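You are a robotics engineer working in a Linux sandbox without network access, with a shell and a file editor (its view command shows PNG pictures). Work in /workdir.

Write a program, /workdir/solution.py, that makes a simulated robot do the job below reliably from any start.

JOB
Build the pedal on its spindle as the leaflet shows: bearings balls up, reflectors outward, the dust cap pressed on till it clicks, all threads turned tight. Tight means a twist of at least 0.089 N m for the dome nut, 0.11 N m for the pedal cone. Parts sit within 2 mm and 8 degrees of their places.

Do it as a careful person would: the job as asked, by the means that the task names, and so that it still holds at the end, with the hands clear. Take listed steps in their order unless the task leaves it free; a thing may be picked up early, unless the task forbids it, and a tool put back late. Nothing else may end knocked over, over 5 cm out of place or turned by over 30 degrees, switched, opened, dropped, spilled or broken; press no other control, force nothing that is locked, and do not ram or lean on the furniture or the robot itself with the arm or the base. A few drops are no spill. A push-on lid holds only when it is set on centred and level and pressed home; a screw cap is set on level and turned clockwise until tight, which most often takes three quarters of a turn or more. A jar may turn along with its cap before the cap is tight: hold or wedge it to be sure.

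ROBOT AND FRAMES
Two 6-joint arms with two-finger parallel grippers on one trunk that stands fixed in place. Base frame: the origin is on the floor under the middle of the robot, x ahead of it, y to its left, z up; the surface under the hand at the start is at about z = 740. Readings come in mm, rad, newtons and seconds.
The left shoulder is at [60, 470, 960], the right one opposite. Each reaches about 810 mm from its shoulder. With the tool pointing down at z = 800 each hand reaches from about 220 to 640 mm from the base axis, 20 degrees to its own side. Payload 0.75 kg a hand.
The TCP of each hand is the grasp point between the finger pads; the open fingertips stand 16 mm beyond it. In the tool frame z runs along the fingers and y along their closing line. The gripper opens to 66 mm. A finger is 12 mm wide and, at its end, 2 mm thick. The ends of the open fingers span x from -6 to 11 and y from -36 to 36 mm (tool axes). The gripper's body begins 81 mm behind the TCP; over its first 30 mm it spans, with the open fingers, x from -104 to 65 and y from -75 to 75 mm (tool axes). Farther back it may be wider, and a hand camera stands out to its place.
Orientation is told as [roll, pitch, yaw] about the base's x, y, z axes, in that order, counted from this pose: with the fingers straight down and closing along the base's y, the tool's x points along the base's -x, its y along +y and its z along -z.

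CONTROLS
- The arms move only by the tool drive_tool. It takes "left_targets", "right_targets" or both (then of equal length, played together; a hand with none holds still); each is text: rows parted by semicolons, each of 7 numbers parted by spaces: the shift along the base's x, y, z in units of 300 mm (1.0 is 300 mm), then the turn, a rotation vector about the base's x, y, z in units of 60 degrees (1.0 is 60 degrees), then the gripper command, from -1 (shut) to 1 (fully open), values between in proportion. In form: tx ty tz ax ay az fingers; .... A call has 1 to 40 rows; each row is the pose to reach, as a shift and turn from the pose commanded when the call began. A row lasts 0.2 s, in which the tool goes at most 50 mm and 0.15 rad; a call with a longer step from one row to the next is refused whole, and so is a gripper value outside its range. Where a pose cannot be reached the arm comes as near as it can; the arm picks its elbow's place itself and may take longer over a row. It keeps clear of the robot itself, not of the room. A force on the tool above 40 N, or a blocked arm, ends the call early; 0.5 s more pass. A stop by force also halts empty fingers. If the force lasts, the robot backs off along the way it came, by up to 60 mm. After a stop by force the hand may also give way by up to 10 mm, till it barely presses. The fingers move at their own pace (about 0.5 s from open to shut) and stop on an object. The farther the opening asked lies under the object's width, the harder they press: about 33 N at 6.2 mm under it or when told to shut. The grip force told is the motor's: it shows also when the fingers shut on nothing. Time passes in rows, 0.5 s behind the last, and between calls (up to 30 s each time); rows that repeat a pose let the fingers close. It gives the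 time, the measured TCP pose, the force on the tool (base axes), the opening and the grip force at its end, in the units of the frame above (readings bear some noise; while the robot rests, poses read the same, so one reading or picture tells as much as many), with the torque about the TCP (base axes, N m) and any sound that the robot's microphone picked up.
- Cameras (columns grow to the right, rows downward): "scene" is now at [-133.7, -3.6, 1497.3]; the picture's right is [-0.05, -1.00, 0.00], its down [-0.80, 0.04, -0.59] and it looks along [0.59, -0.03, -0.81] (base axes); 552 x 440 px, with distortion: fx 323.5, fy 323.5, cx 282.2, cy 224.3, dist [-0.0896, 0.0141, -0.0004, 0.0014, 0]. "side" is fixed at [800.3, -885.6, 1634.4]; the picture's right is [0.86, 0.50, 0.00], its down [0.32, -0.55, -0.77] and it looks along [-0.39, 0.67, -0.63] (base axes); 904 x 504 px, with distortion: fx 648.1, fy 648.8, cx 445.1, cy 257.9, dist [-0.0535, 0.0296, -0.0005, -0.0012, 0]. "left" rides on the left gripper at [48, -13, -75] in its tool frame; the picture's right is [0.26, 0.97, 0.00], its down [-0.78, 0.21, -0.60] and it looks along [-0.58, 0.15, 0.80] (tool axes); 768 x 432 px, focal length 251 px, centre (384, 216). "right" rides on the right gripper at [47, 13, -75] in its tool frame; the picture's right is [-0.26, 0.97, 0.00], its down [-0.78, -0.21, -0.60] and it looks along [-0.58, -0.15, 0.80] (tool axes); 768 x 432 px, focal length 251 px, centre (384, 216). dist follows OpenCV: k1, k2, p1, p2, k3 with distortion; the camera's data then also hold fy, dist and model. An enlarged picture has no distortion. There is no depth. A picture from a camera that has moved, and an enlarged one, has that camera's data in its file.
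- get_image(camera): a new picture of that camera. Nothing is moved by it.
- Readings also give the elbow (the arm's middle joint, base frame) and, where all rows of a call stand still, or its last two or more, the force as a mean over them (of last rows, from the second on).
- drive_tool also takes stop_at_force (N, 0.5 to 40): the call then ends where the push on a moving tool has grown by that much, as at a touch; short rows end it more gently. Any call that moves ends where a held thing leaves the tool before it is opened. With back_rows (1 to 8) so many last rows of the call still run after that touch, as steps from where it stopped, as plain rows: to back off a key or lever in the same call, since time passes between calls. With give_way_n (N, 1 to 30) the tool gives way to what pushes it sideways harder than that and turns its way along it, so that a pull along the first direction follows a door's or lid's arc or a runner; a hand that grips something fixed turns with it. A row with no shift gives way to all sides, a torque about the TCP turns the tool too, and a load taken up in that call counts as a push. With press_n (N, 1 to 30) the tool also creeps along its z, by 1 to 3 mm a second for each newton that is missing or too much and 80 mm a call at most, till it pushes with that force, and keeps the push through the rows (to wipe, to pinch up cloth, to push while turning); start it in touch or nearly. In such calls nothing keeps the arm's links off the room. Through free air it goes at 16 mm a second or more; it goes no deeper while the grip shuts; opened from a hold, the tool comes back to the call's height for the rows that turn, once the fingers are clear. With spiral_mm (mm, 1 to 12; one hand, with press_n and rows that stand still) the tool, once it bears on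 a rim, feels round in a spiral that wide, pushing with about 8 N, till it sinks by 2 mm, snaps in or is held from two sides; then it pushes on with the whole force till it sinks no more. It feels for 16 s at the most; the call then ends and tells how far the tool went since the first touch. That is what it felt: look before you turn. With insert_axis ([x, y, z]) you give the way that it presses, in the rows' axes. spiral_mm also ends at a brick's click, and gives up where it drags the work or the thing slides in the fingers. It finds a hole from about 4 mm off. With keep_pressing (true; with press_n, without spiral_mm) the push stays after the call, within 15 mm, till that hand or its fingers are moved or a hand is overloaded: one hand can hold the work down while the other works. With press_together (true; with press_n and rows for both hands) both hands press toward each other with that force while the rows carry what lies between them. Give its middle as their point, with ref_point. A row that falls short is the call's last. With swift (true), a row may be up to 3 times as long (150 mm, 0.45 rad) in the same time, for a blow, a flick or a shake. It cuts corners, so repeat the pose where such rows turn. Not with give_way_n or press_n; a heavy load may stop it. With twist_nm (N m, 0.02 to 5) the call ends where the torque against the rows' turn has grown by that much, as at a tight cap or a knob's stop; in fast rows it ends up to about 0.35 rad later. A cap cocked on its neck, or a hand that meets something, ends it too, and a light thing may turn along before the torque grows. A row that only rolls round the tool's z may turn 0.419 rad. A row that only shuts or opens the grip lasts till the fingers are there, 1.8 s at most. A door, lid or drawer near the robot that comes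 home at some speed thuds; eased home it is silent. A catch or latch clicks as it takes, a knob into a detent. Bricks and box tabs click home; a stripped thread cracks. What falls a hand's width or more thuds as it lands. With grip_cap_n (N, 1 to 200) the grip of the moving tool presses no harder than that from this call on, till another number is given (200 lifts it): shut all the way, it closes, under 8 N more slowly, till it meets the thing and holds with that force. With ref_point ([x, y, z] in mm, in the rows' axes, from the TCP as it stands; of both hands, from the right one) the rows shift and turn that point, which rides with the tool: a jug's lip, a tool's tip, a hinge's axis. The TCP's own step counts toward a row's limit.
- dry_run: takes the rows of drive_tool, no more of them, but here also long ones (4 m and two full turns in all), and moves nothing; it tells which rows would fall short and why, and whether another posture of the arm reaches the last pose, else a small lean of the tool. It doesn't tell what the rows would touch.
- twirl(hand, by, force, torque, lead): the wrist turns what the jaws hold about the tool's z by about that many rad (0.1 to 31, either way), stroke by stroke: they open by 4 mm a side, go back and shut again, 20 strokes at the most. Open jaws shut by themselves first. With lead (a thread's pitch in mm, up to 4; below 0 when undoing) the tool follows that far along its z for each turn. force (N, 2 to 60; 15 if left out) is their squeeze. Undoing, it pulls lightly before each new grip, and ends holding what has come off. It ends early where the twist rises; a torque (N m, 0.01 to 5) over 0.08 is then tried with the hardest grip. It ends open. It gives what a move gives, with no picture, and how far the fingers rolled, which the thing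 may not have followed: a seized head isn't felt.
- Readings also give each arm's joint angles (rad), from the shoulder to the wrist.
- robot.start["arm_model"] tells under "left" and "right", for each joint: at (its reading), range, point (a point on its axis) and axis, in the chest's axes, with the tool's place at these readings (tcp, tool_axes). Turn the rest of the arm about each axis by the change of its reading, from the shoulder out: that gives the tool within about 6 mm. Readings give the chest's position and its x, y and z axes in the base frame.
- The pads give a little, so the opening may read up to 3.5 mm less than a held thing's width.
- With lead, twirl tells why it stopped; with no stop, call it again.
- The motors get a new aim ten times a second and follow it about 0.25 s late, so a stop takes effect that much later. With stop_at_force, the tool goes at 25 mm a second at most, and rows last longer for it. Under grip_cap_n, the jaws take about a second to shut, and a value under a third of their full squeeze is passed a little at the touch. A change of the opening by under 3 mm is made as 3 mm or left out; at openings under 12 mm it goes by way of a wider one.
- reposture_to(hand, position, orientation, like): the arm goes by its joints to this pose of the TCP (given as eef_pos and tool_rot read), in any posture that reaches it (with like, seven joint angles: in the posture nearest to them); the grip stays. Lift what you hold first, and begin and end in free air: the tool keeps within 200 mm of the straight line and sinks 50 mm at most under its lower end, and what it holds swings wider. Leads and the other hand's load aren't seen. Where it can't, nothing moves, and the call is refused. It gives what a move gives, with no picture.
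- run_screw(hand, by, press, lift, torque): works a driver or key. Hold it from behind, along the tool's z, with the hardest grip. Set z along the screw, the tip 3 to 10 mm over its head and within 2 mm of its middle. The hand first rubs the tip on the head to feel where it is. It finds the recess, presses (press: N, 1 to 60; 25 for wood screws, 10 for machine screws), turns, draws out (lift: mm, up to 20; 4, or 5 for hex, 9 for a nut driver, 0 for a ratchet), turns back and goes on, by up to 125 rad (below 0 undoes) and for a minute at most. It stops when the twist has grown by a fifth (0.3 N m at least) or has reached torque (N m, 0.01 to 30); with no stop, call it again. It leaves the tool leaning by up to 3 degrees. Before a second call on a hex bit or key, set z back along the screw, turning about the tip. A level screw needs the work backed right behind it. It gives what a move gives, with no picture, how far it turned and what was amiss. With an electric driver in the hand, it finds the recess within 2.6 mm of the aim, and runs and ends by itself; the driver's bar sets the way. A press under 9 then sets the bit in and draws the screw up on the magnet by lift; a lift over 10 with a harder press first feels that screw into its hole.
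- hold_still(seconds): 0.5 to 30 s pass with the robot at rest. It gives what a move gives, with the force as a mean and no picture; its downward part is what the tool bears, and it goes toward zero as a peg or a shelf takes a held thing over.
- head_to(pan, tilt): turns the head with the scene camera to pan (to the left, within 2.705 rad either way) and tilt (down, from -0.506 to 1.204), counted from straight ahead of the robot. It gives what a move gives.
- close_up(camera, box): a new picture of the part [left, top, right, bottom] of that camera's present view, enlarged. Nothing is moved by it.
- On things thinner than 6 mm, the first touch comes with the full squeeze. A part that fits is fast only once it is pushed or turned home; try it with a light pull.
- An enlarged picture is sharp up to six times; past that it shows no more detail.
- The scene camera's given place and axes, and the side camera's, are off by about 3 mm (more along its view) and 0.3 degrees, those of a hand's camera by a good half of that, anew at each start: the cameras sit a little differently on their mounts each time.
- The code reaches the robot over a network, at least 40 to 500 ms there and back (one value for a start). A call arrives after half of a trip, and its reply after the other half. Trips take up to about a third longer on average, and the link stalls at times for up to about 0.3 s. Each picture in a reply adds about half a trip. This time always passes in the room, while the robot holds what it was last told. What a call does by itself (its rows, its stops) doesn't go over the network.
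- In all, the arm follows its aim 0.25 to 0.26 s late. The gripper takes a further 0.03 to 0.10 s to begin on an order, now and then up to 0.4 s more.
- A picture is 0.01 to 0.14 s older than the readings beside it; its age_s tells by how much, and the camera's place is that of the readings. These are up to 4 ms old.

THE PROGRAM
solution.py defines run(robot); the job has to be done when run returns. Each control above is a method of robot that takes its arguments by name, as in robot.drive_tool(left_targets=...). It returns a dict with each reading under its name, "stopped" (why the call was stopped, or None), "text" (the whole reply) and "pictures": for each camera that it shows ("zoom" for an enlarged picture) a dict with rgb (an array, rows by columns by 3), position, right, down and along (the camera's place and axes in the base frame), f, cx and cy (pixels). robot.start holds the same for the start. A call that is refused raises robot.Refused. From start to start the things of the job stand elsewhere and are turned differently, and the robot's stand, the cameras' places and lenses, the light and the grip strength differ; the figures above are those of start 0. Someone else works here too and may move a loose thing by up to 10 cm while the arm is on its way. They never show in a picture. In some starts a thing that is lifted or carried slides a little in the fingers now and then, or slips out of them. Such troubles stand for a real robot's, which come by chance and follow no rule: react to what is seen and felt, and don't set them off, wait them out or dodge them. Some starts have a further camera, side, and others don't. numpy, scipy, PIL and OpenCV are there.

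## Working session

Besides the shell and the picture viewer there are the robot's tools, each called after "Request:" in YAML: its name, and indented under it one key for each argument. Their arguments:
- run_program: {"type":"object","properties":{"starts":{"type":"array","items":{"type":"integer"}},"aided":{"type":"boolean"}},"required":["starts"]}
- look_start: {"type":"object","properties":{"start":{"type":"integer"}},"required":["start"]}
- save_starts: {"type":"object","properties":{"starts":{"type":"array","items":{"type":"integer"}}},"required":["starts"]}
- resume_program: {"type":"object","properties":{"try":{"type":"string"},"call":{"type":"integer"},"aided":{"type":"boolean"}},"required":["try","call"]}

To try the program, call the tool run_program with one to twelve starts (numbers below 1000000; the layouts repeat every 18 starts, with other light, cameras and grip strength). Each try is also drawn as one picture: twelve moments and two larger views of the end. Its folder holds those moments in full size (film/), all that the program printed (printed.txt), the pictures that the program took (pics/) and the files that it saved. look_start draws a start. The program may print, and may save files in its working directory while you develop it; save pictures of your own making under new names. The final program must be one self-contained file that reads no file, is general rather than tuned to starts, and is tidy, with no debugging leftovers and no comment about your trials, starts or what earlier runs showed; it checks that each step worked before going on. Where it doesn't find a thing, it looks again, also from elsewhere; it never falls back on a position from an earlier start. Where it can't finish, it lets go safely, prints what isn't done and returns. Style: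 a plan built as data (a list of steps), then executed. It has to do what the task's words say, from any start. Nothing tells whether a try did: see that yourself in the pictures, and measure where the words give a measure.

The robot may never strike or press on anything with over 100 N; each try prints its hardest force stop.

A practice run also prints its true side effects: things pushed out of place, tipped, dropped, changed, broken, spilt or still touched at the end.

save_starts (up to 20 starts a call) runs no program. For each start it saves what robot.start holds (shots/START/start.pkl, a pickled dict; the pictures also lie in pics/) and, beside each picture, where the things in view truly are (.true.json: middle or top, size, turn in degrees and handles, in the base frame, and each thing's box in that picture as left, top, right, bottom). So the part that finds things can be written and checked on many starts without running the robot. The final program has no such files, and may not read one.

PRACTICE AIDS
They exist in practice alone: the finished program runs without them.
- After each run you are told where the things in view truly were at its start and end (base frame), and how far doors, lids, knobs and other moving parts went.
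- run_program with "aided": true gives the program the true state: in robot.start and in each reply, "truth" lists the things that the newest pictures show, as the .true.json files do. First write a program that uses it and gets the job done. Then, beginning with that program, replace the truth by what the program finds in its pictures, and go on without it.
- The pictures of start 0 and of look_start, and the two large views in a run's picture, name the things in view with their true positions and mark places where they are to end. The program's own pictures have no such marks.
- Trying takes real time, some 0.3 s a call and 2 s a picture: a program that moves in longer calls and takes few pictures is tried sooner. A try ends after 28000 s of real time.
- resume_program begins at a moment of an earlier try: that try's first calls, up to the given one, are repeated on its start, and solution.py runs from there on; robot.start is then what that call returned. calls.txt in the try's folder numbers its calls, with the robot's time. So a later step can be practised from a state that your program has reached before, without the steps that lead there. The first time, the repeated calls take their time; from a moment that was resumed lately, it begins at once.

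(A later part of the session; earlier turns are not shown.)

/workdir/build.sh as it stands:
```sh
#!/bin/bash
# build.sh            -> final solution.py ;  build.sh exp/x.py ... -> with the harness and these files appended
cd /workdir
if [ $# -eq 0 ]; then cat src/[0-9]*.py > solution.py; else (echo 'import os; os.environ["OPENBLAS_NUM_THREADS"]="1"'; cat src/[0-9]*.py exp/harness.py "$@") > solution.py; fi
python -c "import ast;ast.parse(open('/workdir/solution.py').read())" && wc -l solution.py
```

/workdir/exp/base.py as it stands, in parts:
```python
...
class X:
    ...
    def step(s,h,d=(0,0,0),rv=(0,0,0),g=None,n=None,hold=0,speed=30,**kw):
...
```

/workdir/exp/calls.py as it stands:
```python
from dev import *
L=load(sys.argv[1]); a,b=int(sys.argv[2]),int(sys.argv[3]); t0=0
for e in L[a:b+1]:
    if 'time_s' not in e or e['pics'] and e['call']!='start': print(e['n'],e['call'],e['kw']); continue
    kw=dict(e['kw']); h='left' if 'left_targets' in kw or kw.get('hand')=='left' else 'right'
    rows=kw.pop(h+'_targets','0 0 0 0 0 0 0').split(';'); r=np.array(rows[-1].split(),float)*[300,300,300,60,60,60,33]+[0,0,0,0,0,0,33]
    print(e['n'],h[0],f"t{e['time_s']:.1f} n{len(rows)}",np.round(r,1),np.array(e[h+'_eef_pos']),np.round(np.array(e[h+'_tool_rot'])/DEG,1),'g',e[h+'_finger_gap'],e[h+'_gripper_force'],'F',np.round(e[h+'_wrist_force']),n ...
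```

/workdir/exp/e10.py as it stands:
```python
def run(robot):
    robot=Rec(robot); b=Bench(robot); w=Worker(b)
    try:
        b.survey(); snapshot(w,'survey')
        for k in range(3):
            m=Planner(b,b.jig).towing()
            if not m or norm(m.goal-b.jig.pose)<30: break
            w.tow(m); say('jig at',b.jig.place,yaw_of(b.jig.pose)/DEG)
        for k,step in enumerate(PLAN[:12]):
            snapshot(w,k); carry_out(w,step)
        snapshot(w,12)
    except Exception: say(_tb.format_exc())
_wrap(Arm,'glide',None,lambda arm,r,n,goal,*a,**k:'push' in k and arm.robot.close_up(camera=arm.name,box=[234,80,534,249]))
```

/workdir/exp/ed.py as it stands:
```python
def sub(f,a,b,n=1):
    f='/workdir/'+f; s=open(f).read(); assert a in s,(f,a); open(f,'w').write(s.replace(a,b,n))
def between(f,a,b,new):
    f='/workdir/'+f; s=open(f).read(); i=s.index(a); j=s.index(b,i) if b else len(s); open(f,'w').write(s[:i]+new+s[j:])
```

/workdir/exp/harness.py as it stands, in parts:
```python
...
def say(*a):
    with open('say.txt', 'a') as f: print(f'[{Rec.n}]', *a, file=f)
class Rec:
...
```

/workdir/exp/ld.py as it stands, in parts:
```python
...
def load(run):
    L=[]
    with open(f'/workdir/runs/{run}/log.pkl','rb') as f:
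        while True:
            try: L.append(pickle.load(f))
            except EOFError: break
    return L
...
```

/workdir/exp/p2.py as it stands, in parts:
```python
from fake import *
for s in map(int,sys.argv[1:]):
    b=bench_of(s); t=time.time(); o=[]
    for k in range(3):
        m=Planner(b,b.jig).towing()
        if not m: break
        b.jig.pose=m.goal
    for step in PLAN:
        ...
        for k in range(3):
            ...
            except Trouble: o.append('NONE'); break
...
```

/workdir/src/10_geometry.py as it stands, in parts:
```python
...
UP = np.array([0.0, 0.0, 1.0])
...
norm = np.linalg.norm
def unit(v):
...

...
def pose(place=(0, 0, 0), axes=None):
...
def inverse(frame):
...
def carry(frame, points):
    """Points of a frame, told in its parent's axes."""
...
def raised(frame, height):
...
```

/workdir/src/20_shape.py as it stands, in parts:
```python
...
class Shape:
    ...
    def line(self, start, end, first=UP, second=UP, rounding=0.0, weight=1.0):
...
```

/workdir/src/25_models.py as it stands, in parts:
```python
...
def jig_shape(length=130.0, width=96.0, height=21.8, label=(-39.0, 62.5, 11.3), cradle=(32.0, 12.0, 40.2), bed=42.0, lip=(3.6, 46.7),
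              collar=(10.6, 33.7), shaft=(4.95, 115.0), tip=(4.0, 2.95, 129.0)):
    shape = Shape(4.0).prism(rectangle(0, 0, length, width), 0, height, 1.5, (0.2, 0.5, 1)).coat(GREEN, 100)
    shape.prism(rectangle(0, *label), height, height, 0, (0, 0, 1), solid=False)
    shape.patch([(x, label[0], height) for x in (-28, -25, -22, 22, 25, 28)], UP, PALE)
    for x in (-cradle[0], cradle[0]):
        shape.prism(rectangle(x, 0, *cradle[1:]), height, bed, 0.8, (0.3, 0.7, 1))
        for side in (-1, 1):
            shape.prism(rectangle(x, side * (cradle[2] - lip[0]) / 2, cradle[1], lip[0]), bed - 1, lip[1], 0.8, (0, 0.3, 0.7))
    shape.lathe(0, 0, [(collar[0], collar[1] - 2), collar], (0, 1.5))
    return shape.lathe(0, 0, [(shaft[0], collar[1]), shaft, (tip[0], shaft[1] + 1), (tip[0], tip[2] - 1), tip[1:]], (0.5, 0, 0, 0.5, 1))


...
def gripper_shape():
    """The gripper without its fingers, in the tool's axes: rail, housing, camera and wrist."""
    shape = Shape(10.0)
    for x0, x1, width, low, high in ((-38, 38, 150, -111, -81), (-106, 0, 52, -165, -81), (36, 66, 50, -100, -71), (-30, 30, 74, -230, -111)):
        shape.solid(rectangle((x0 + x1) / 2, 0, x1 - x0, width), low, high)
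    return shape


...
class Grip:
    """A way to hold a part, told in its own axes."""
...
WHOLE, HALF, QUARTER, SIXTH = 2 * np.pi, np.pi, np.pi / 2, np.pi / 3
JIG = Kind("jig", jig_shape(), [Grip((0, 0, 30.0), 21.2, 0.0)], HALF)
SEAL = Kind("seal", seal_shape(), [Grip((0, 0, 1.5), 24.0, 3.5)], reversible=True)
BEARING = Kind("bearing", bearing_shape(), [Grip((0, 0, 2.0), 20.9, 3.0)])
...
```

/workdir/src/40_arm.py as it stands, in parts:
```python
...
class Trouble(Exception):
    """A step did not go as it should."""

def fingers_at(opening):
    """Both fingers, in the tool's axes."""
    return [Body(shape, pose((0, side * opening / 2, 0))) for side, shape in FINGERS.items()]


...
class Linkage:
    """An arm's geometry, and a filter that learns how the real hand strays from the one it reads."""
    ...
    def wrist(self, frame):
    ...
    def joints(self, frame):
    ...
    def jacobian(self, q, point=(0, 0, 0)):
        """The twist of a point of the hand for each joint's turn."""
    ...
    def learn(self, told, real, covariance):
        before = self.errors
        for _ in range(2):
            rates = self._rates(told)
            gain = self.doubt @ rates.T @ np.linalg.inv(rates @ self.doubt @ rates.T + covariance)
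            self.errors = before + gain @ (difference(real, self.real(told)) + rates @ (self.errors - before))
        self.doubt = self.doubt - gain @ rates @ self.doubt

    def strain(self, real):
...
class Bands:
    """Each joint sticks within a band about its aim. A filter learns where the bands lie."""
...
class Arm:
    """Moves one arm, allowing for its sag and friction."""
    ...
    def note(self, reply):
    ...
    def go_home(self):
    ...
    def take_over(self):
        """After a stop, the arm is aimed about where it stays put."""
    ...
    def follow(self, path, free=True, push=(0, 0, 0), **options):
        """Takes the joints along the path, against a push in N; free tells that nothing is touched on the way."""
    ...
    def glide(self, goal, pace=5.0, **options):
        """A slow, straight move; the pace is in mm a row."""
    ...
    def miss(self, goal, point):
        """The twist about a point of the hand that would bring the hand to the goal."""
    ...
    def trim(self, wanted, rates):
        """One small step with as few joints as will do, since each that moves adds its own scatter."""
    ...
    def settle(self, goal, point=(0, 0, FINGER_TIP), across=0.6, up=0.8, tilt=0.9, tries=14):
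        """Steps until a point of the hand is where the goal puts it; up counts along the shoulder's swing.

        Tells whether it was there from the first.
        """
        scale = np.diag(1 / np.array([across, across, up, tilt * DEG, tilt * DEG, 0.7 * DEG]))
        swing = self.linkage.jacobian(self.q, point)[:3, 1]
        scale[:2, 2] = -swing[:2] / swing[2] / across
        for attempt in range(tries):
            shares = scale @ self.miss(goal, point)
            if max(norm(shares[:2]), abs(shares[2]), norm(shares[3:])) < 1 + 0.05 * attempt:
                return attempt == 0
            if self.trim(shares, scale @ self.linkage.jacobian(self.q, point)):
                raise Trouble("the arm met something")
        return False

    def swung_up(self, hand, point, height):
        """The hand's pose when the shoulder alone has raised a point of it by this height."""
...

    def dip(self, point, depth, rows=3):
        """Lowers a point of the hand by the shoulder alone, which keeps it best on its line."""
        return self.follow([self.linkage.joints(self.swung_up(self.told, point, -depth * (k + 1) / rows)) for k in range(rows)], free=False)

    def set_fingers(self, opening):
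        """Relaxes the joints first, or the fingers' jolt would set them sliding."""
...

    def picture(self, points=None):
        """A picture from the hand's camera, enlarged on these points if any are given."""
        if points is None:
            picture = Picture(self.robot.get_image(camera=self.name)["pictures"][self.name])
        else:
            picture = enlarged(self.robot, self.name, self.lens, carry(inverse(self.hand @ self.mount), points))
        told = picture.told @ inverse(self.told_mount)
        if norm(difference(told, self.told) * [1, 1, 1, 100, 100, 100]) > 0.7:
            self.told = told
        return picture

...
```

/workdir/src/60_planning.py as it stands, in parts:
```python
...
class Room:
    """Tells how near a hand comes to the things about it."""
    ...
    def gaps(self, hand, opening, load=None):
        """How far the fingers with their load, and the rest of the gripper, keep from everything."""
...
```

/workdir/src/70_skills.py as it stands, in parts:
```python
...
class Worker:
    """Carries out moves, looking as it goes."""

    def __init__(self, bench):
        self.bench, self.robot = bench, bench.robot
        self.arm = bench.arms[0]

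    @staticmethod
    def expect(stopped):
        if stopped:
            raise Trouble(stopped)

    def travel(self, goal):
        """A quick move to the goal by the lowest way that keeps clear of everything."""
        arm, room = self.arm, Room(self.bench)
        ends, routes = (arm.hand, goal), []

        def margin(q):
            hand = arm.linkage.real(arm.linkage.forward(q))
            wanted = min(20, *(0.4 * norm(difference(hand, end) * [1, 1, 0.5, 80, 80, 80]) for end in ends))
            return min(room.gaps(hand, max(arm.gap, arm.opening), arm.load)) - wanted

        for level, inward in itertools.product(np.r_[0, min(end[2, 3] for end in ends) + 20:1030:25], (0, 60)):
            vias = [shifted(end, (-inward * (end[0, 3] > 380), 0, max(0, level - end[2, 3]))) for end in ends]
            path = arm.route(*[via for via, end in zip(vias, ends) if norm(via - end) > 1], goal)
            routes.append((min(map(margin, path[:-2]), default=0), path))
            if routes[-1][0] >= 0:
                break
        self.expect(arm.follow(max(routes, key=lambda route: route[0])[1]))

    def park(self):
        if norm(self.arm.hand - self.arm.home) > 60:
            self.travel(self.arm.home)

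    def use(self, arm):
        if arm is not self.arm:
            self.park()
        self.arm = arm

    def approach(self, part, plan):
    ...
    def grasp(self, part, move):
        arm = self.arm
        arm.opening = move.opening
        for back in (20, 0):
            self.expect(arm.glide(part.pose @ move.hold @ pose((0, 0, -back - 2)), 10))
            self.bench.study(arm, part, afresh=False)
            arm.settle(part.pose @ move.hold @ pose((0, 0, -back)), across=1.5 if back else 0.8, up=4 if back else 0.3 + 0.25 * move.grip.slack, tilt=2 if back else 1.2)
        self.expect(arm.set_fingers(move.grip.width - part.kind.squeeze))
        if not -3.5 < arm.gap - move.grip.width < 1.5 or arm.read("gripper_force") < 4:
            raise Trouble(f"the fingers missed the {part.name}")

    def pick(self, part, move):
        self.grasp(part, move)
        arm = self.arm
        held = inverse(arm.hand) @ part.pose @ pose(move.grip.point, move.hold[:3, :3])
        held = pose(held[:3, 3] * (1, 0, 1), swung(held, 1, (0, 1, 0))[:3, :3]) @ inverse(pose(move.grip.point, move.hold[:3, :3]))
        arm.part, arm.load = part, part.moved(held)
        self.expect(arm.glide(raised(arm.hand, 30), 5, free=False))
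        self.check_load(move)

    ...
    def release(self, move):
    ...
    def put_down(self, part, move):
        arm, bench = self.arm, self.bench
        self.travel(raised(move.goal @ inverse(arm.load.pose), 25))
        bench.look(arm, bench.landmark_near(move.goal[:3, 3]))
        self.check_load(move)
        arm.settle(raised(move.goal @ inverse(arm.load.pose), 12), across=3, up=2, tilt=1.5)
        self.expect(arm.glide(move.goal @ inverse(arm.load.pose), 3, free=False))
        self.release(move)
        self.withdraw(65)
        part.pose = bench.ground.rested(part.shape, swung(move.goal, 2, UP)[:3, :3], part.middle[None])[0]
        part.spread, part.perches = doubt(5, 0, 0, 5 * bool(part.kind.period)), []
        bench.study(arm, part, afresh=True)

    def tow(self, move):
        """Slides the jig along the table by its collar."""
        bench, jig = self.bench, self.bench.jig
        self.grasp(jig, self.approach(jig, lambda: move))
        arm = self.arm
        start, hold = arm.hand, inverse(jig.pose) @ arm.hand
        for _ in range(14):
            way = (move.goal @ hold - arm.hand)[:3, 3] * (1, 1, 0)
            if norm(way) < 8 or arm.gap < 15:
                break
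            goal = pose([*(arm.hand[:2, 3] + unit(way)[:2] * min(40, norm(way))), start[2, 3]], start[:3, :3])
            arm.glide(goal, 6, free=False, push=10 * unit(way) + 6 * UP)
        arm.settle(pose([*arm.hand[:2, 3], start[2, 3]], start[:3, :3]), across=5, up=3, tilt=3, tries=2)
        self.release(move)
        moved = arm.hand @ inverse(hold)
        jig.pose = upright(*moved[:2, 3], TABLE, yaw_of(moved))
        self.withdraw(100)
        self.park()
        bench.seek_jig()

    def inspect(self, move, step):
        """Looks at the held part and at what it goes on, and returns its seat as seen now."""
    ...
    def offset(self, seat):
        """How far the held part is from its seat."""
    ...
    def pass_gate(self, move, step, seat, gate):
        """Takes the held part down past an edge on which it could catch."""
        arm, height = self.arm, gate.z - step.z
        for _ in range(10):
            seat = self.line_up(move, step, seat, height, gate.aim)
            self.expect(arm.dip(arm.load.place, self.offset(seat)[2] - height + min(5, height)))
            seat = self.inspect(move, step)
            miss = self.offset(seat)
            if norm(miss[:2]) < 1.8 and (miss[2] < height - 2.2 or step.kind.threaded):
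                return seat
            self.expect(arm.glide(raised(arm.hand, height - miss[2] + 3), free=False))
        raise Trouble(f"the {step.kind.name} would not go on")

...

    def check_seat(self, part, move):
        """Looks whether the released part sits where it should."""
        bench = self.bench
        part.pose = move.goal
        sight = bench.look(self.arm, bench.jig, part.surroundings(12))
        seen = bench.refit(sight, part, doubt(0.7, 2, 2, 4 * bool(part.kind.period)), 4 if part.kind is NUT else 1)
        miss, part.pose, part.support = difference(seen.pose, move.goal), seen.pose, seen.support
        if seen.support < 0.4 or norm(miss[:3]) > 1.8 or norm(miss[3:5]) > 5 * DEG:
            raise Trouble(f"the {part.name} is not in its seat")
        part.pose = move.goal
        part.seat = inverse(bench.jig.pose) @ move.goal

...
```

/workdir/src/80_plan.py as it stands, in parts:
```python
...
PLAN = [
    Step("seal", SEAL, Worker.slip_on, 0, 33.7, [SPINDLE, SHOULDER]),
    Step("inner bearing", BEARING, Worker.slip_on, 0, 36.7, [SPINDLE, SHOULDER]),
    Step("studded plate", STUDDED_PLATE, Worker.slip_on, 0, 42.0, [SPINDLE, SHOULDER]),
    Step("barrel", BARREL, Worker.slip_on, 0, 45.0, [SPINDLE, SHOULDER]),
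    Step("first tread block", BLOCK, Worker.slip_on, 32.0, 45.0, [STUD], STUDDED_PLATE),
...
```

```bash
cd /workdir && sed -n '/===== 0/,$p' runs/021_start0/say.txt | grep -v '^ ' | cut -c1-150; echo; sed -n '/===== survey/,$p' runs/021_start8/say.txt | grep -v '^ ' | cut -c1-150 | tail -9; tail -22 runs/021_start10/say.txt | grep -v '^ ' | cut -c1-150
```

```text
[36] ===== 0  real 67 cpu 21
[36] PLAN seal: right w24.0 pitch0 pick lean-0 az55 put lean0 az66 at [318 -22 774] final=True cost 1.3 cpu 0.3
[37]   travel [315 -183 836] miss [0 -0 1 0 0 -0] cpu 0.0
[39]  look mat 0.83 [0.8 2.0 1.7 0.3 -0.5 0.2]
[39]   refit seal 0.86 [-0.4 -0.1 0.2 0.1 -0.1 -0.0]
[40]   glide [-0.6 -0.5 0.4 -0.3 -0.2 -0.0] F [1 2 5] 31.9
[42]  look mat 0.78 [-0.0 0.3 -0.1 0.0 -0.1 0.1]
[42]   refit seal 0.86 [-0.1 0.2 -0.0 0.0 -0.1 -0.0]
[42]   settle 0 [-0.7 -0.7 -1.5 -0.3 -0.2 -0.1]
[43]   glide [-0.6 1.0 0.0 -0.3 0.1 -0.2] F [2 1 5] 31.9
[45]  look mat 0.75 [-0.4 0.1 -0.4 -0.1 0.1 -0.0]
[45]   refit seal 0.83 [0.0 0.1 -0.2 0.0 -0.1 -0.0]
[48]   settle 3 [1.0 0.5 1.0 -0.3 -0.6 0.2]
[49]   fingers 15.0 -> 22.3 32.8N [-0.0 0.2 0.0 0.1 -0.0 -0.2]
[50]   glide [-0.4 -0.0 -0.7 -0.1 0.1 0.1] F [1 -0 -10] 22.3
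[51]   inhand seal 0.81 [-0.3 -0.0 0.3 -1.3 -0.3 -0.0] at [2.3 -0.0 13.4]
[52]   travel [319 -19 904] miss [2 0 -3 -0 -0 0] cpu 0.0
[54]  look jig 0.79 [2.2 -0.4 1.0 0.1 -0.1 -0.3]
[54]   inhand seal 0.78 [-0.1 -0.0 0.2 -0.1 -0.3 0.0] at [2.2 -0.1 13.5]
[54]   >> off seat [0.4 -0.3 120.6 0.7 0.1 -0.7] gates [95.3, 81.8] TRUE [0 -1 157] tilt 0 yaw 0
[55]   glide [-0.4 0.2 0.5 0.2 -0.0 0.3] F [1 2 6] 22.3
[55]   settle 0 [-0.4 0.2 0.0 0.2 -0.0 0.3]
[57]  look jig 0.84 [0.1 0.1 -0.4 -0.0 -0.0 0.1]
[57]   inhand seal 0.80 [-0.0 -0.0 0.0 -0.0 -0.1 0.0] at [2.2 -0.1 13.6]
[57]   >> off seat [0.8 0.4 97.8 0.2 -0.2 -0.3] gates [95.3, 81.8] TRUE [0 0 133] tilt 1 yaw 0
[57]   settle 0 [-0.5 0.0 0.5 0.1 0.0 0.3]
[60]  look jig 0.84 [-0.1 -0.1 0.1 -0.0 0.1 -0.0]
[60]   inhand seal 0.78 [-0.0 -0.0 -0.0 -0.1 -0.0 -0.0] at [2.2 -0.1 13.6]
[60]   >> off seat [0.2 -0.1 93.5 -0.1 0.1 -0.2] gates [95.3, 81.8] TRUE [0 -1 129] tilt 1 yaw 0
[61]   glide [0.1 0.5 -3.6 -0.2 0.1 -0.0] F [1 2 -7] 22.3
[71]   settle 10 [0.2 -0.2 -0.5 0.3 -0.3 0.0]
[73]  look jig 0.84 [0.2 -0.2 -0.0 -0.1 -0.0 0.0]
[73]   inhand seal 0.79 [-0.0 0.0 0.1 0.1 -0.1 0.0] at [2.2 -0.1 13.6]
[73]   >> off seat [0.3 0.4 98.7 -0.0 -0.1 -0.0] gates [95.3, 81.8] TRUE [0 0 135] tilt 1 yaw 1
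[73]   settle 0 [0.0 0.0 -0.4 0.3 -0.1 0.0]
[76]  look jig 0.85 [-0.2 0.4 0.1 0.1 0.0 0.0]
[76]   inhand seal 0.79 [-0.0 -0.0 -0.0 -0.2 -0.0 -0.0] at [2.2 -0.1 13.6]
[76]   >> off seat [-0.2 -0.4 93.4 -0.4 0.4 -0.0] gates [95.3, 81.8] TRUE [-1 -1 129] tilt 2 yaw 1
[77]   glide [-0.2 -1.0 -2.7 -0.0 -0.1 0.1] F [1 2 -8] 22.3
[80]   settle 3 [0.4 -0.3 1.3 -0.3 -0.0 -0.0]
[82]  look jig 0.84 [0.3 -0.4 -0.0 -0.1 -0.0 -0.0]
[82]   inhand seal 0.78 [0.0 -0.0 0.0 0.1 0.0 -0.0] at [2.2 -0.1 13.6]
[82]   >> off seat [0.1 0.3 96.9 0.5 -0.2 0.0] gates [95.3, 81.8] TRUE [0 0 133] tilt 0 yaw 1
[82]   settle 0 [0.1 0.1 1.4 -0.2 0.0 -0.0]
[85]  look jig 0.82 [-0.1 0.3 0.1 0.1 0.0 0.0]
[85]   inhand seal 0.76 [0.0 0.0 -0.0 -0.1 0.0 -0.0] at [2.2 -0.1 13.6]
[85]   >> off seat [-0.1 -0.3 92.3 0.1 0.0 -0.0] gates [95.3, 81.8] TRUE [-1 -1 128] tilt 1 yaw 1
[86]   glide [-0.2 0.3 -1.7 0.2 0.1 -0.1] F [2 1 8] 22.3
[87]   settle 1 [0.1 -0.1 0.3 0.3 0.0 -0.1]
[89]  look jig 0.80 [-0.0 -0.2 -0.1 -0.1 0.0 -0.0]
[89]   inhand seal 0.75 [0.0 0.0 -0.1 -0.0 0.1 -0.0] at [2.2 -0.1 13.5]
[89]   >> off seat [0.2 0.4 84.5 -0.1 -0.1 0.1] gates [95.3, 81.8] TRUE [0 0 120] tilt 1 yaw 1
[89]   settle 0 [0.1 0.2 0.3 0.4 -0.0 -0.1]
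[92]  look jig 0.79 [-0.2 0.0 -0.1 0.0 -0.0 -0.0]
[92]   inhand seal 0.75 [0.0 -0.0 -0.0 -0.0 0.0 -0.0] at [2.2 -0.1 13.5]
[92]   >> off seat [0.0 0.2 80.0 -0.4 0.0 0.1] gates [95.3, 81.8] TRUE [0 0 115] tilt 1 yaw 1
[93]   glide [0.3 0.4 2.9 0.3 -0.2 -0.3] F [2 2 -10] 22.3
[97]   settle 4 [0.3 0.3 1.3 0.8 -0.4 -0.4]
[99]  look jig 0.79 [0.1 0.0 0.1 -0.0 -0.1 -0.0]
[99]   inhand seal 0.75 [0.0 0.0 -0.0 -0.0 0.1 -0.0] at [2.2 -0.0 13.5]
[99]   >> off seat [0.1 0.3 83.6 -0.6 0.2 0.4] gates [95.3, 81.8] TRUE [0 0 119] tilt 1 yaw 1
[102]   settle 3 [0.2 -0.0 -0.0 0.8 -0.2 -0.3]
[104]  look jig 0.80 [0.1 -0.0 0.2 -0.0 0.1 0.0]
[104]   inhand seal 0.74 [0.0 0.0 -0.0 -0.0 0.0 -0.0] at [2.3 -0.0 13.4]
[104]   >> off seat [0.2 0.5 85.1 -0.5 0.1 0.3] gates [95.3, 81.8] TRUE [0 0 121] tilt 1 yaw 1
[105]   settle 1 [-0.0 0.1 -0.3 0.8 -0.3 -0.0]
[107]  look jig 0.80 [-0.0 0.1 0.1 -0.0 0.0 0.0]
[107]   inhand seal 0.75 [0.0 0.0 -0.1 -0.0 0.1 -0.0] at [2.3 -0.0 13.4]
[107]   >> off seat [0.2 0.4 85.2 -0.5 0.2 0.1] gates [95.3, 81.8] TRUE [0 0 121] tilt 1 yaw 1
[107]   settle 0 [0.1 0.1 -0.4 0.8 -0.3 -0.1]
[110]  look jig 0.78 [-0.1 0.0 -0.5 0.0 0.0 -0.0]
[110]   inhand seal 0.73 [-0.0 -0.0 0.0 0.2 -0.1 0.0] at [2.3 -0.1 13.4]
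[110]   >> off seat [0.0 -0.1 79.2 -1.0 0.2 -0.0] gates [95.3, 81.8] TRUE [-1 -1 114] tilt 2 yaw 1
[111]   glide [-0.3 -0.2 -1.2 0.2 -0.3 0.2] F [-0 0 10] 22.3
[112]   glide [-0.4 -0.2 -2.1 0.2 0.1 0.1] F [1 1 9] 22.3
[113]   glide [-0.5 -0.2 -1.4 -0.0 0.1 0.1] F [0 1 9] 22.3
[114]   glide [-0.2 -0.2 -1.4 -0.3 0.2 0.0] F [1 1 8] 22.3
[115]   glide [-0.4 -0.2 -2.1 -0.3 0.1 0.1] F [1 1 8] 22.3
[116]   glide [-0.8 -0.2 -2.0 0.0 0.1 0.1] F [-8 -14 7] 22.3
[118]  look jig 0.79 [-0.8 0.3 0.8 -0.0 -0.1 0.1]
[118]   inhand seal 0.63 [0.0 0.0 0.0 0.0 0.3 -0.0] at [2.3 -0.1 13.4]
[118]   >> off seat [0.1 0.5 17.7 -0.4 -0.1 -0.0] gates [95.3, 81.8] TRUE [0 0 53] tilt 1 yaw 1
[119]   glide [-0.2 -0.5 -1.6 0.2 -0.0 -0.0] F [-1 -0 10] 22.3
[120]   glide [0.0 -0.6 -1.3 -0.0 0.0 -0.1] F [6 11 -7] 22.3
[121]   fingers 32.0 -> 32.2 0.0N [0.0 -0.0 0.1 -0.0 -0.0 -0.0]
[122]   glide [0.5 -2.2 -4.6 -0.5 0.3 -0.1] F [2 0 -8] 32.2
[124]  look jig 0.80 [0.3 -0.4 0.4 0.0 -0.0 -0.0]
[124]   refit seal 0.76 [0.1 0.6 7.2 0.0 -0.4 0.0]
[124] TROUBLE the seal is not in its seat
[124] Traceback (most recent call last):
<run_path>.Trouble: the seal is not in its seat


[24]   settle 3 [0.0 0.7 0.1 0.2 -0.6 -0.3]
[25]   fingers 12.2 -> 21.3 31.0N [0.0 0.0 0.0 0.0 0.0 0.0]
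[26]   glide [-1.2 -1.4 1.2 0.0 0.5 0.4] F [24 -8 -12] 21.6
[28]   glide [5.5 5.7 -3.8 0.6 0.6 1.0] F [11 1 -7] 12.2
[30]   ! drive_tool stopped in row 1 (left hand): the held thing left the tool; the commanded pose is now the measured one
[30] TROUBLE the arm met something
[30] Traceback (most recent call last):
<run_path>.Trouble: the arm met something

[189]   glide [-0.1 -0.2 -1.2 -0.1 -0.0 0.1] F [5 7 9] 22.3
[190]   fingers 32.0 -> 32.1 0.0N [-0.0 -0.7 -0.2 -0.1 0.1 -0.1]
[191]   glide [-1.6 -0.3 -3.6 0.0 0.1 -0.0] F [-1 -1 -7] 32.1
[193]  look jig 0.78 [-0.4 0.2 1.2 0.0 -0.0 -0.0]
[193]   refit seal 0.73 [0.0 0.4 7.1 0.8 -0.5 0.0]
[193] TROUBLE the seal is not in its seat
[193] Traceback (most recent call last):
<run_path>.Trouble: the seal is not in its seat
```

```bash
cd /workdir && (cd exp; python calls.py 021_start0 116 122 | cut -c1-170; python calls.py 021_start10 185 191 | cut -c1-170); ls runs/021_start8/pics | tail -8; python tools_mont.py v/t.png 2 0.7 runs/021_start0/ov/0118_h.jpg runs/021_start0/ov/0124_r.jpg $(ls runs/021_start8/pics/*zoom.png | tail -2)
```

```text
116 r t127.2 n3 [ 2.   4.9 -1.   0.6 -0.7  0.1 15. ] [321.4 -27.2 802.7] [ 0.6  1.8 64.2] g 22.3 32.5 F [ -8. -14.   7.] -0.02  
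117 get_image {'camera': 'right'}
118 close_up {'camera': 'right', 'box': [307, 129, 459, 214]}
119 r t129.4 n4 [ -0.5  -5.8 -13.9  -0.3   0.8  -0.3  15. ] [321.6 -27.3 792.6] [ 0.7  1.7 64.2] g 22.3 32.1 F [-1. -0. 10.] 0.01  
120 r t130.3 n1 [ 4.4  7.4 29.1  2.8 -1.7  0.  15. ] [321.4 -27.2 792.3] [ 0.8  1.5 64.2] g 22.3 32.4 F [ 6. 11. -7.] 0.02  
121 r t131.4 n2 [ -1.9  -1.2 -11.   -1.4   0.5   0.1  32. ] [321.4 -27.2 792.4] [ 0.8  1.5 64.2] g 32.2 0.0 F [ 3.  4. -1.] 0.01  
122 r t132.9 n4 [-0.5  4.9 42.2  1.6 -0.7  0.4 32. ] [320.2 -24.6 821.9] [ 0.8  0.9 64.4] g 32.2 0.0 F [ 2.  0. -8.] -0.05  
185 get_image {'camera': 'right'}
186 close_up {'camera': 'right', 'box': [302, 127, 455, 213]}
187 r t198.9 n3 [ -5.1  -9.6 -39.   -2.7   2.1   0.1  15. ] [343.5   0.  794.3] [ 0.  -0.9 71.8] g 22.3 31.8 F [2. 4. 7.] 0.01  
188 r t199.8 n1 [ 1.4  2.3  4.8  0.2 -0.1 -0.1 15. ] [343.5  -0.1 793.9] [ 0.1 -0.5 71.8] g 22.3 32.0 F [-10. -15.   4.] 0.0  
189 r t200.9 n1 [-1.8 -2.1 -4.8 -0.3 -0.  -0.2 15. ] [343.6  -0.1 793.3] [ 0.2 -0.7 71.7] g 22.3 31.7 F [5. 7. 9.] 0.04  
190 r t202.3 n2 [ 2.8  4.9 18.2  1.5 -0.9  0.2 32. ] [343.6  -0.8 793.1] [ 0.2 -0.5 71.6] g 32.1 0.0 F [-3. -4. -3.] -0.07  
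191 r t203.9 n4 [ 4.9  1.  42.   1.1 -0.9 -0.4 32. ] [346.5  -0.3 821.7] [ 0.1 -0.5 71.5] g 32.1 0.2 F [-1. -1. -7.] -0.02  
024_left.json
024_left.png
026_left.json
026_left.png
033_zoom.json
033_zoom.png
035_zoom.json
035_zoom.png
```

View /workdir/v/t.png

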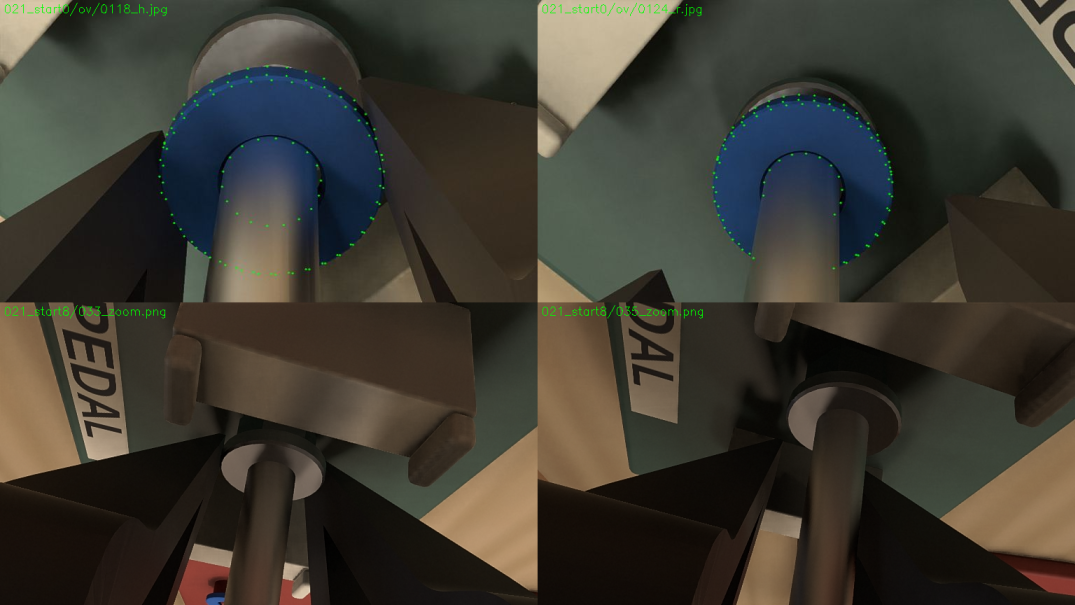

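```bash
cd /workdir && cat > exp/e11.py <<'E'
def tr(name): return [(t['centre'],t['tilt']) for t in Rec.truth if name in t['name']]
def run(robot):
    robot=Rec(robot); arm=Arm.__new__(Arm); arm.robot=robot; arm.name='right'; arm.linkage=Linkage((60,-470,960)); arm.bands=Bands(arm.linkage); arm.note(robot.start); arm.take_over(); arm.opening=32
    def show(tag):
        robot.close_up(camera='right',box=[280,100,480,215]); r=arm.reply
        say(tag,r['right_eef_pos'],r['right_wrist_force'],r['right_finger_gap'],r['right_gripper_force'],tr('seal'),tr('spindle'))
    h=arm.hand; show('start')
    arm.glide(raised(h,12)); arm.settle(raised(h,12)); arm.set_fingers(14); show('up')
    for z in (6,3,0,-3,-6,-10): arm.glide(raised(h,z),2,free=False); show(z)
E
./build.sh exp/e11.py
```

```text
2012 solution.py
```

Request:
resume_program:
  try: "021_start0"
  call: 121
  aided: true

```text
start 0: the program ran to its end; ended at 147 s after 17 calls; force stops 0; side effects: pedal seal is still touched; pedal spindle is still touched; picture: runs/022_start0/film.png
truly, at the start (base frame, mm): pedal spindle middle [371.0, -68.0, 805.0], turned -86.0 degrees; blue seal middle [313.0, -188.0, 758.0], turned -95.0 degrees; pedal bearing middle [308.0, -245.0, 760.0], turned -95.0 degrees; studded end plate middle [484.0, 87.0, 789.0], turned -7.0 degrees; pedal barrel middle [431.0, 136.0, 782.0], turned 151.0 degrees; rubber tread block middle [378.0, 132.0, 782.0], turned 58.0 degrees; amber reflector middle [418.0, -334.0, 779.0], turned -95.0 degrees; rubber tread block middle [484.0, 163.0, 782.0], turned -27.0 degrees; amber reflector middle [413.0, -382.0, 779.0], turned -95.0 degrees; outer end plate middle [379.0, 280.0, 762.0], turned -99.0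 degrees; pedal washer middle [303.0, -305.0, 759.0], turned -95.0 degrees; pedal washer middle [298.0, -359.0, 759.0], turned -95.0 degrees; pedal bearing middle [362.0, -305.0, 760.0], turned -95.0 degrees; dome nut middle [369.0, -272.0, 756.0], turned -50.0 degrees; dome nut middle [376.0, -228.0, 756.0], turned -180.0 degrees; pedal cone middle [358.0, -175.0, 753.0], turned 104.0 degrees
truly, at the end (base frame, mm): pedal spindle middle [319.0, -23.0, 805.0], turned -84.0 degrees; blue seal middle [319.0, -23.0, 776.0], turned -83.0 degrees; pedal bearing middle [308.0, -245.0, 760.0], turned -95.0 degrees; studded end plate middle [484.0, 87.0, 789.0], turned -7.0 degrees; pedal barrel middle [431.0, 136.0, 782.0], turned 151.0 degrees; rubber tread block middle [378.0, 132.0, 782.0], turned 58.0 degrees; amber reflector middle [418.0, -334.0, 779.0], turned -95.0 degrees; rubber tread block middle [484.0, 163.0, 782.0], turned -27.0 degrees; amber reflector middle [413.0, -382.0, 779.0], turned -95.0 degrees; outer end plate middle [379.0, 280.0, 762.0], turned -99.0 degrees; pedal washer middle [303.0, -305.0, 759.0], turned -95.0 degrees; pedal washer middle [298.0, -359.0, 759.0], turned -95.0 degrees; pedal bearing middle [362.0, -305.0, 760.0], turned -95.0 degrees; dome nut middle [369.0, -272.0, 756.0], turned -50.0 degrees; dome nut middle [376.0, -228.0, 756.0], turned -180.0 degrees; pedal cone middle [358.0, -175.0, 753.0], turned 104.0 degrees
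```

```bash
cd /workdir && cat runs/022_start0/say.txt
```

```text
[1] start [321.1, -27.2, 792.6] [2.0, 4.6, -2.3] 32.2 0.0 [([319.0, -23.0, 783.0], 1)] [([319.0, -23.0, 805.0], 0)]
[5] up [320.2, -28.2, 804.9] [-1.6, -2.3, -1.7] 14.3 0.1 [([319.0, -23.0, 783.0], 1)] [([319.0, -23.0, 805.0], 0)]
[7] 6 [320.6, -28.5, 799.1] [-1.2, -1.8, 5.2] 14.3 0.0 [([319.0, -23.0, 783.0], 1)] [([319.0, -23.0, 805.0], 0)]
[9] 3 [320.6, -28.5, 797.5] [1.6, 1.7, 8.0] 14.3 0.0 [([319.0, -23.0, 781.0], 1)] [([319.0, -23.0, 805.0], 0)]
[11] 0 [321.2, -27.3, 797.0] [-7.6, -12.8, 9.2] 14.3 0.0 [([319.0, -23.0, 781.0], 1)] [([319.0, -23.0, 805.0], 0)]
[13] -3 [321.7, -26.9, 793.6] [-9.3, -16.6, 7.8] 14.3 0.1 [([319.0, -23.0, 777.0], 1)] [([319.0, -23.0, 805.0], 0)]
[15] -6 [321.4, -27.1, 792.3] [-9.1, -17.2, 9.6] 14.3 0.1 [([319.0, -23.0, 776.0], 1)] [([319.0, -23.0, 805.0], 0)]
[17] -10 [321.5, -26.9, 792.3] [-5.9, -9.8, 16.0] 14.3 0.1 [([319.0, -23.0, 776.0], 1)] [([319.0, -23.0, 805.0], 0)]
```

```bash
cd /workdir && python - <<'E'
import cv2,numpy as np,glob
fs=sorted(glob.glob('runs/021_start8/pics/*left.png'))[-3:-1]
ims=[cv2.resize(cv2.imread(f)[60:210,290:480],None,fx=3,fy=3,interpolation=cv2.INTER_CUBIC) for f in fs]
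ims.append(cv2.resize(cv2.imread('runs/021_start8/pics/035_zoom.png')[:225,340:540],None,fx=2,fy=2))
cv2.imwrite('v/t.png',(255*(np.hstack(ims)/255.)**0.5).astype(np.uint8)[:400])
E
```

```text
(no output)
```

View /workdir/v/t.png

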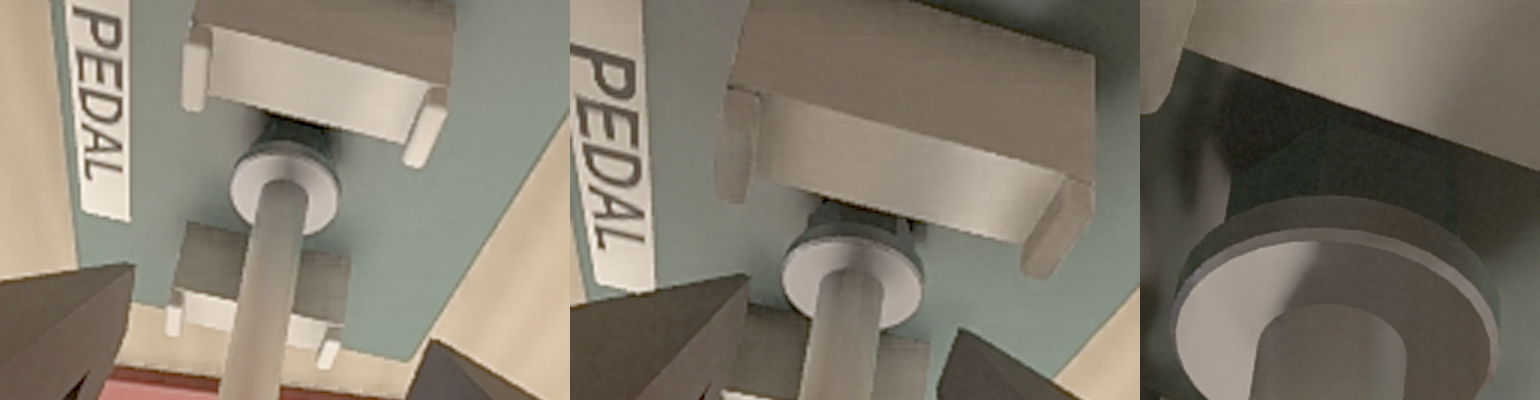

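```bash
cd /workdir/exp
python - <<'E'
from ed import *
A='src/40_arm.py'; M='src/25_models.py'; S='src/70_skills.py'
between(A,"    def dip(","    def picture(",'''    def dip(self, point, depth):
        """Lowers a point of the hand by the shoulder alone, which keeps it best on its line. If held up, it pushes lightly."""
        level = carry(self.told, point)[2] - depth
        for more in (0.5, 3.0):
            left = carry(self.told, point)[2] - level
            if left > 1.5:
                expect(self.follow([self.linkage.joints(self.swung_up(self.told, point, -(left + more) * k / 3)) for k in (1, 2, 3)], free=False))

    def set_fingers(self, opening):
        """Relaxes the joints first, or the fingers' jolt would set them sliding."""
        for _ in range(3):
            if not self.follow([self.q], free=False, opening=opening):
                return

''')
sub(A,"def fingers_at(",'''def expect(stopped):
    if stopped:
        raise Trouble(stopped)


def fingers_at(''')
sub(A,'''            if self.trim(shares, scale @ self.linkage.jacobian(self.q, point)):
                raise Trouble("the arm met something")
''',"            expect(self.trim(shares, scale @ self.linkage.jacobian(self.q, point)))\n")
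between(S,"    @staticmethod\n    def expect","    def travel(","")
sub(S,"self.expect(arm.set_fingers(move.grip.width - part.kind.squeeze))","arm.set_fingers(move.grip.width - part.kind.squeeze)")
sub(S,"self.expect(arm.dip(arm.load.place, self.offset(seat)[2] - height + min(5, height)))","arm.dip(arm.load.place, self.offset(seat)[2] - height + min(4.5, height))")
sub(S,"self.expect(","expect(",99)
sub(S,"            self.travel(self.arm.home)\n","            self.travel(self.arm.home)\n        self.arm.go_home()\n")
sub(S,"            self.park()\n        self.arm = arm","            self.park()\n            arm.go_home()\n        self.arm = arm")
between(S,"        for _ in range(14):\n            way =","        self.release(move)\n        moved",'''        for _ in range(2):
            way = (move.goal @ hold - arm.hand)[:3, 3] * (1, 1, 0)
            if norm(way) > 8 and arm.gap > move.grip.width - 1:
                goal = pose([*(arm.hand[:2, 3] + unit(way)[:2] * min(50, norm(way))), start[2, 3]], start[:3, :3])
                arm.glide(goal, 9, free=False, push=10 * unit(way) + 4 * UP)
''')
sub(S,"raised(arm.hand, height - miss[2] + 3), free=False)","raised(arm.hand, height - miss[2] + 3))")
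sub(S,"raised(arm.hand, 30), 5, free=False)","raised(arm.hand, 30), 5)")
between(S,"        arm, room = self.arm, Room(self.bench)\n        for _ in range(20):","    def check_seat",'''        arm, room, beyond = self.arm, Room(self.bench), 0.0
        for _ in range(20):
            hand, height = seat @ inverse(arm.load.pose), self.offset(seat)[2]
            drop = next((level for level in np.arange(0, 22, 0.5) if np.all(np.array(room.gaps(raised(hand, level), move.grip.width)) > (0.3, 5))), 22)
            if height < drop + 1.2 or beyond > 5 and height < drop + 2.5:
                return
            stage = drop if height < drop + 13 else max(height - 13, drop + 9)
            beyond += 2 * (stage == drop)
            expect(arm.glide(raised(hand, stage - beyond), 4, free=False))
            caught = self.offset(seat)[2] > stage + 3
            if caught:
                beyond = 0.0
                expect(arm.glide(raised(arm.hand, 3), free=False))
            if caught or stage == drop + 9:
                seat = self.inspect(move, step)
        raise Trouble(f"the {step.kind.name} would not go down")

''')
sub(M,"(-30, 30, 74, -230, -111)):","(-30, 30, 74, -230, -111), (-22, 22, 44, -81, -77)):")
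sub(M,"rail, housing, camera and wrist.","rail, housing, camera, wrist and palm.")
sub(M,"Grip((0, 0, 30.0), 21.2, 0.0)","Grip((0, 0, 28.5), 21.2, 0.0)")
sub(M,"24.0, 3.5)], reversible=True)","24.0, 3.5)], reversible=True, drop=-3)")
sub(M,"[(collar[0], collar[1] - 2), collar]","[(collar[0], collar[1] - 3.5), collar]")
sub('exp/e10.py',"range(3)","range(5)")
E
cat > show.sh <<'E'
#!/bin/bash
# show.sh RUN [from-pattern] : short digest
sed -n "/${2:-=====}/,\$p" /workdir/runs/$1/say.txt | grep -E "=====|PLAN|TROUBLE|SEATED|fingers|jig at|!|Error|NOTE|${3:-XXXX}" | cut -c1-170
E
chmod +x show.sh; cd .. && ./build.sh exp/trace.py exp/e10.py; cd exp; python p2.py 0 | head -5
```

```text
2089 solution.py
0 |seal r30>30(5) |bear r0>0(2) |stud l-0>-0(3) |barr l0>-0(0) |trea l10>10(1) |trea l0>0(1) |refl r-0>0(0) |refl r10>10(1) |oute l0>-0(0) |wash r-0>0(0) |wash r-10>-10(1) |dome r0>0(0) |dome r-0>0(0) |bear r0>0(0) |cone r-0>0(0) |dust r-0>0(0) 1.8
```

Request:
run_program:
  starts: [0,8,10]
  aided: true

```text
start 0: the program ran to its end; ended at 181 s after 176 calls; force stops 0; side effects: pedal bearing is still touched; picture: runs/023_start0/film.png
truly, at the start (base frame, mm): pedal spindle middle [371.0, -68.0, 805.0], turned -86.0 degrees; blue seal middle [313.0, -188.0, 758.0], turned -95.0 degrees; pedal bearing middle [308.0, -245.0, 760.0], turned -95.0 degrees; studded end plate middle [484.0, 87.0, 789.0], turned -7.0 degrees; pedal barrel middle [431.0, 136.0, 782.0], turned 151.0 degrees; rubber tread block middle [378.0, 132.0, 782.0], turned 58.0 degrees; amber reflector middle [418.0, -334.0, 779.0], turned -95.0 degrees; rubber tread block middle [484.0, 163.0, 782.0], turned -27.0 degrees; amber reflector middle [413.0, -382.0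, 779.0], turned -95.0 degrees; outer end plate middle [379.0, 280.0, 762.0], turned -99.0 degrees; pedal washer middle [303.0, -305.0, 759.0], turned -95.0 degrees; pedal washer middle [298.0, -359.0, 759.0], turned -95.0 degrees; pedal bearing middle [362.0, -305.0, 760.0], turned -95.0 degrees; dome nut middle [369.0, -272.0, 756.0], turned -50.0 degrees; dome nut middle [376.0, -228.0, 756.0], turned -180.0 degrees; pedal cone middle [358.0, -175.0, 753.0], turned 104.0 degrees
truly, at the end (base frame, mm): pedal spindle middle [328.0, -31.0, 805.0], turned -86.0 degrees; blue seal middle [328.0, -31.0, 776.0], turned -120.0 degrees; pedal bearing middle [328.0, -31.0, 852.0], turned -94.0 degrees; studded end plate middle [484.0, 87.0, 789.0], turned -7.0 degrees; pedal barrel middle [431.0, 136.0, 782.0], turned 151.0 degrees; rubber tread block middle [378.0, 132.0, 782.0], turned 58.0 degrees; amber reflector middle [417.0, -335.0, 779.0], turned -95.0 degrees; rubber tread block middle [484.0, 163.0, 782.0], turned -27.0 degrees; amber reflector middle [413.0, -382.0, 779.0], turned -95.0 degrees; outer end plate middle [379.0, 280.0, 762.0], turned -99.0 degrees; pedal washer middle [302.0, -305.0, 759.0], turned -95.0 degrees; pedal washer middle [298.0, -360.0, 759.0], turned -95.0 degrees; pedal bearing middle [362.0, -305.0, 760.0], turned -95.0 degrees; dome nut middle [368.0, -272.0, 756.0], turned -50.0 degrees; dome nut middle [376.0, -228.0, 756.0], turned -180.0 degrees; pedal cone middle [357.0, -175.0, 753.0], turned 104.0 degrees

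start 8: the program ran to its end; ended at 167 s after 175 calls; force stops 0; side effects: pedal bearing is still touched; picture: runs/023_start8/film.png
truly, at the start (base frame, mm): pedal spindle middle [393.0, 23.0, 805.0], turned -101.0 degrees; blue seal middle [335.0, -134.0, 758.0], turned -92.0 degrees; pedal bearing middle [333.0, -191.0, 760.0], turned -92.0 degrees; studded end plate middle [523.0, 278.0, 786.0], turned 175.0 degrees; pedal barrel middle [418.0, 232.0, 782.0], turned 46.0 degrees; rubber tread block middle [438.0, 171.0, 782.0], turned 5.0 degrees; amber reflector middle [448.0, -274.0, 779.0], turned -92.0 degrees; rubber tread block middle [393.0, 159.0, 782.0], turned 126.0 degrees; amber reflector middle [447.0, -322.0, 779.0], turned -92.0 degrees; outer end plate middle [356.0, 318.0, 762.0], turned -91.0 degrees; pedal washer middle [332.0, -251.0, 759.0], turned -92.0 degrees; pedal washer middle [330.0, -306.0, 759.0], turned -92.0 degrees; pedal bearing middle [391.0, -248.0, 760.0], turned -92.0 degrees; dome nut middle [395.0, -196.0, 756.0], turned -52.0 degrees; dome nut middle [437.0, -137.0, 756.0], turned -90.0 degrees; pedal cone middle [497.0, -366.0, 744.0], turned 104.0 degrees
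truly, at the end (base frame, mm): pedal spindle middle [307.0, 16.0, 805.0], turned -106.0 degrees; blue seal middle [307.0, 16.0, 776.0], turned 14.0 degrees; pedal bearing middle [307.0, 16.0, 853.0], turned -88.0 degrees; studded end plate middle [523.0, 278.0, 786.0], turned 175.0 degrees; pedal barrel middle [418.0, 232.0, 782.0], turned 46.0 degrees; rubber tread block middle [438.0, 171.0, 782.0], turned 5.0 degrees; amber reflector middle [448.0, -274.0, 779.0], turned -91.0 degrees; rubber tread block middle [393.0, 159.0, 782.0], turned 126.0 degrees; amber reflector middle [447.0, -322.0, 779.0], turned -91.0 degrees; outer end plate middle [356.0, 318.0, 762.0], turned -91.0 degrees; pedal washer middle [332.0, -251.0, 759.0], turned -91.0 degrees; pedal washer middle [330.0, -306.0, 759.0], turned -91.0 degrees; pedal bearing middle [391.0, -248.0, 760.0], turned -91.0 degrees; dome nut middle [395.0, -196.0, 756.0], turned -52.0 degrees; dome nut middle [437.0, -137.0, 756.0], turned -90.0 degrees; pedal cone middle [497.0, -366.0, 744.0], turned 104.0 degrees

start 10: the program ran to its end; ended at 236 s after 198 calls; force stops 0; side effects: pedal bearing is still touched; picture: runs/023_start10/film.png
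truly, at the start (base frame, mm): pedal spindle middle [436.0, 25.0, 805.0], turned -171.0 degrees; blue seal middle [356.0, -117.0, 758.0], turned -90.0 degrees; pedal bearing middle [356.0, -174.0, 760.0], turned -90.0 degrees; studded end plate middle [526.0, 374.0, 788.0], turned -23.0 degrees; pedal barrel middle [452.0, 294.0, 782.0], turned 147.0 degrees; rubber tread block middle [378.0, 271.0, 782.0], turned 97.0 degrees; amber reflector middle [473.0, -254.0, 779.0], turned -90.0 degrees; rubber tread block middle [429.0, 225.0, 782.0], turned 36.0 degrees; amber reflector middle [473.0, -302.0, 779.0], turned -90.0 degrees; outer end plate middle [368.0, 360.0, 762.0], turned -83.0 degrees; pedal washer middle [356.0, -234.0, 759.0], turned -90.0 degrees; pedal washer middle [356.0, -289.0, 759.0], turned -90.0 degrees; pedal bearing middle [415.0, -229.0, 760.0], turned -90.0 degrees; dome nut middle [462.0, -111.0, 756.0], turned -48.0 degrees; dome nut middle [415.0, -167.0, 756.0], turned -90.0 degrees; pedal cone middle [426.0, -297.0, 753.0], turned 16.0 degrees
truly, at the end (base frame, mm): pedal spindle middle [335.0, -13.0, 805.0], turned -170.0 degrees; blue seal middle [335.0, -13.0, 776.0], turned -172.0 degrees; pedal bearing middle [335.0, -12.0, 855.0], turned -84.0 degrees; studded end plate middle [526.0, 374.0, 788.0], turned -23.0 degrees; pedal barrel middle [452.0, 294.0, 782.0], turned 147.0 degrees; rubber tread block middle [378.0, 271.0, 782.0], turned 97.0 degrees; amber reflector middle [473.0, -254.0, 779.0], turned -90.0 degrees; rubber tread block middle [429.0, 225.0, 782.0], turned 36.0 degrees; amber reflector middle [473.0, -302.0, 779.0], turned -90.0 degrees; outer end plate middle [368.0, 360.0, 762.0], turned -83.0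 degrees; pedal washer middle [356.0, -235.0, 759.0], turned -90.0 degrees; pedal washer middle [356.0, -290.0, 759.0], turned -90.0 degrees; pedal bearing middle [415.0, -230.0, 760.0], turned -90.0 degrees; dome nut middle [461.0, -111.0, 756.0], turned -47.0 degrees; dome nut middle [414.0, -168.0, 756.0], turned -90.0 degrees; pedal cone middle [426.0, -298.0, 753.0], turned 17.0 degrees
```

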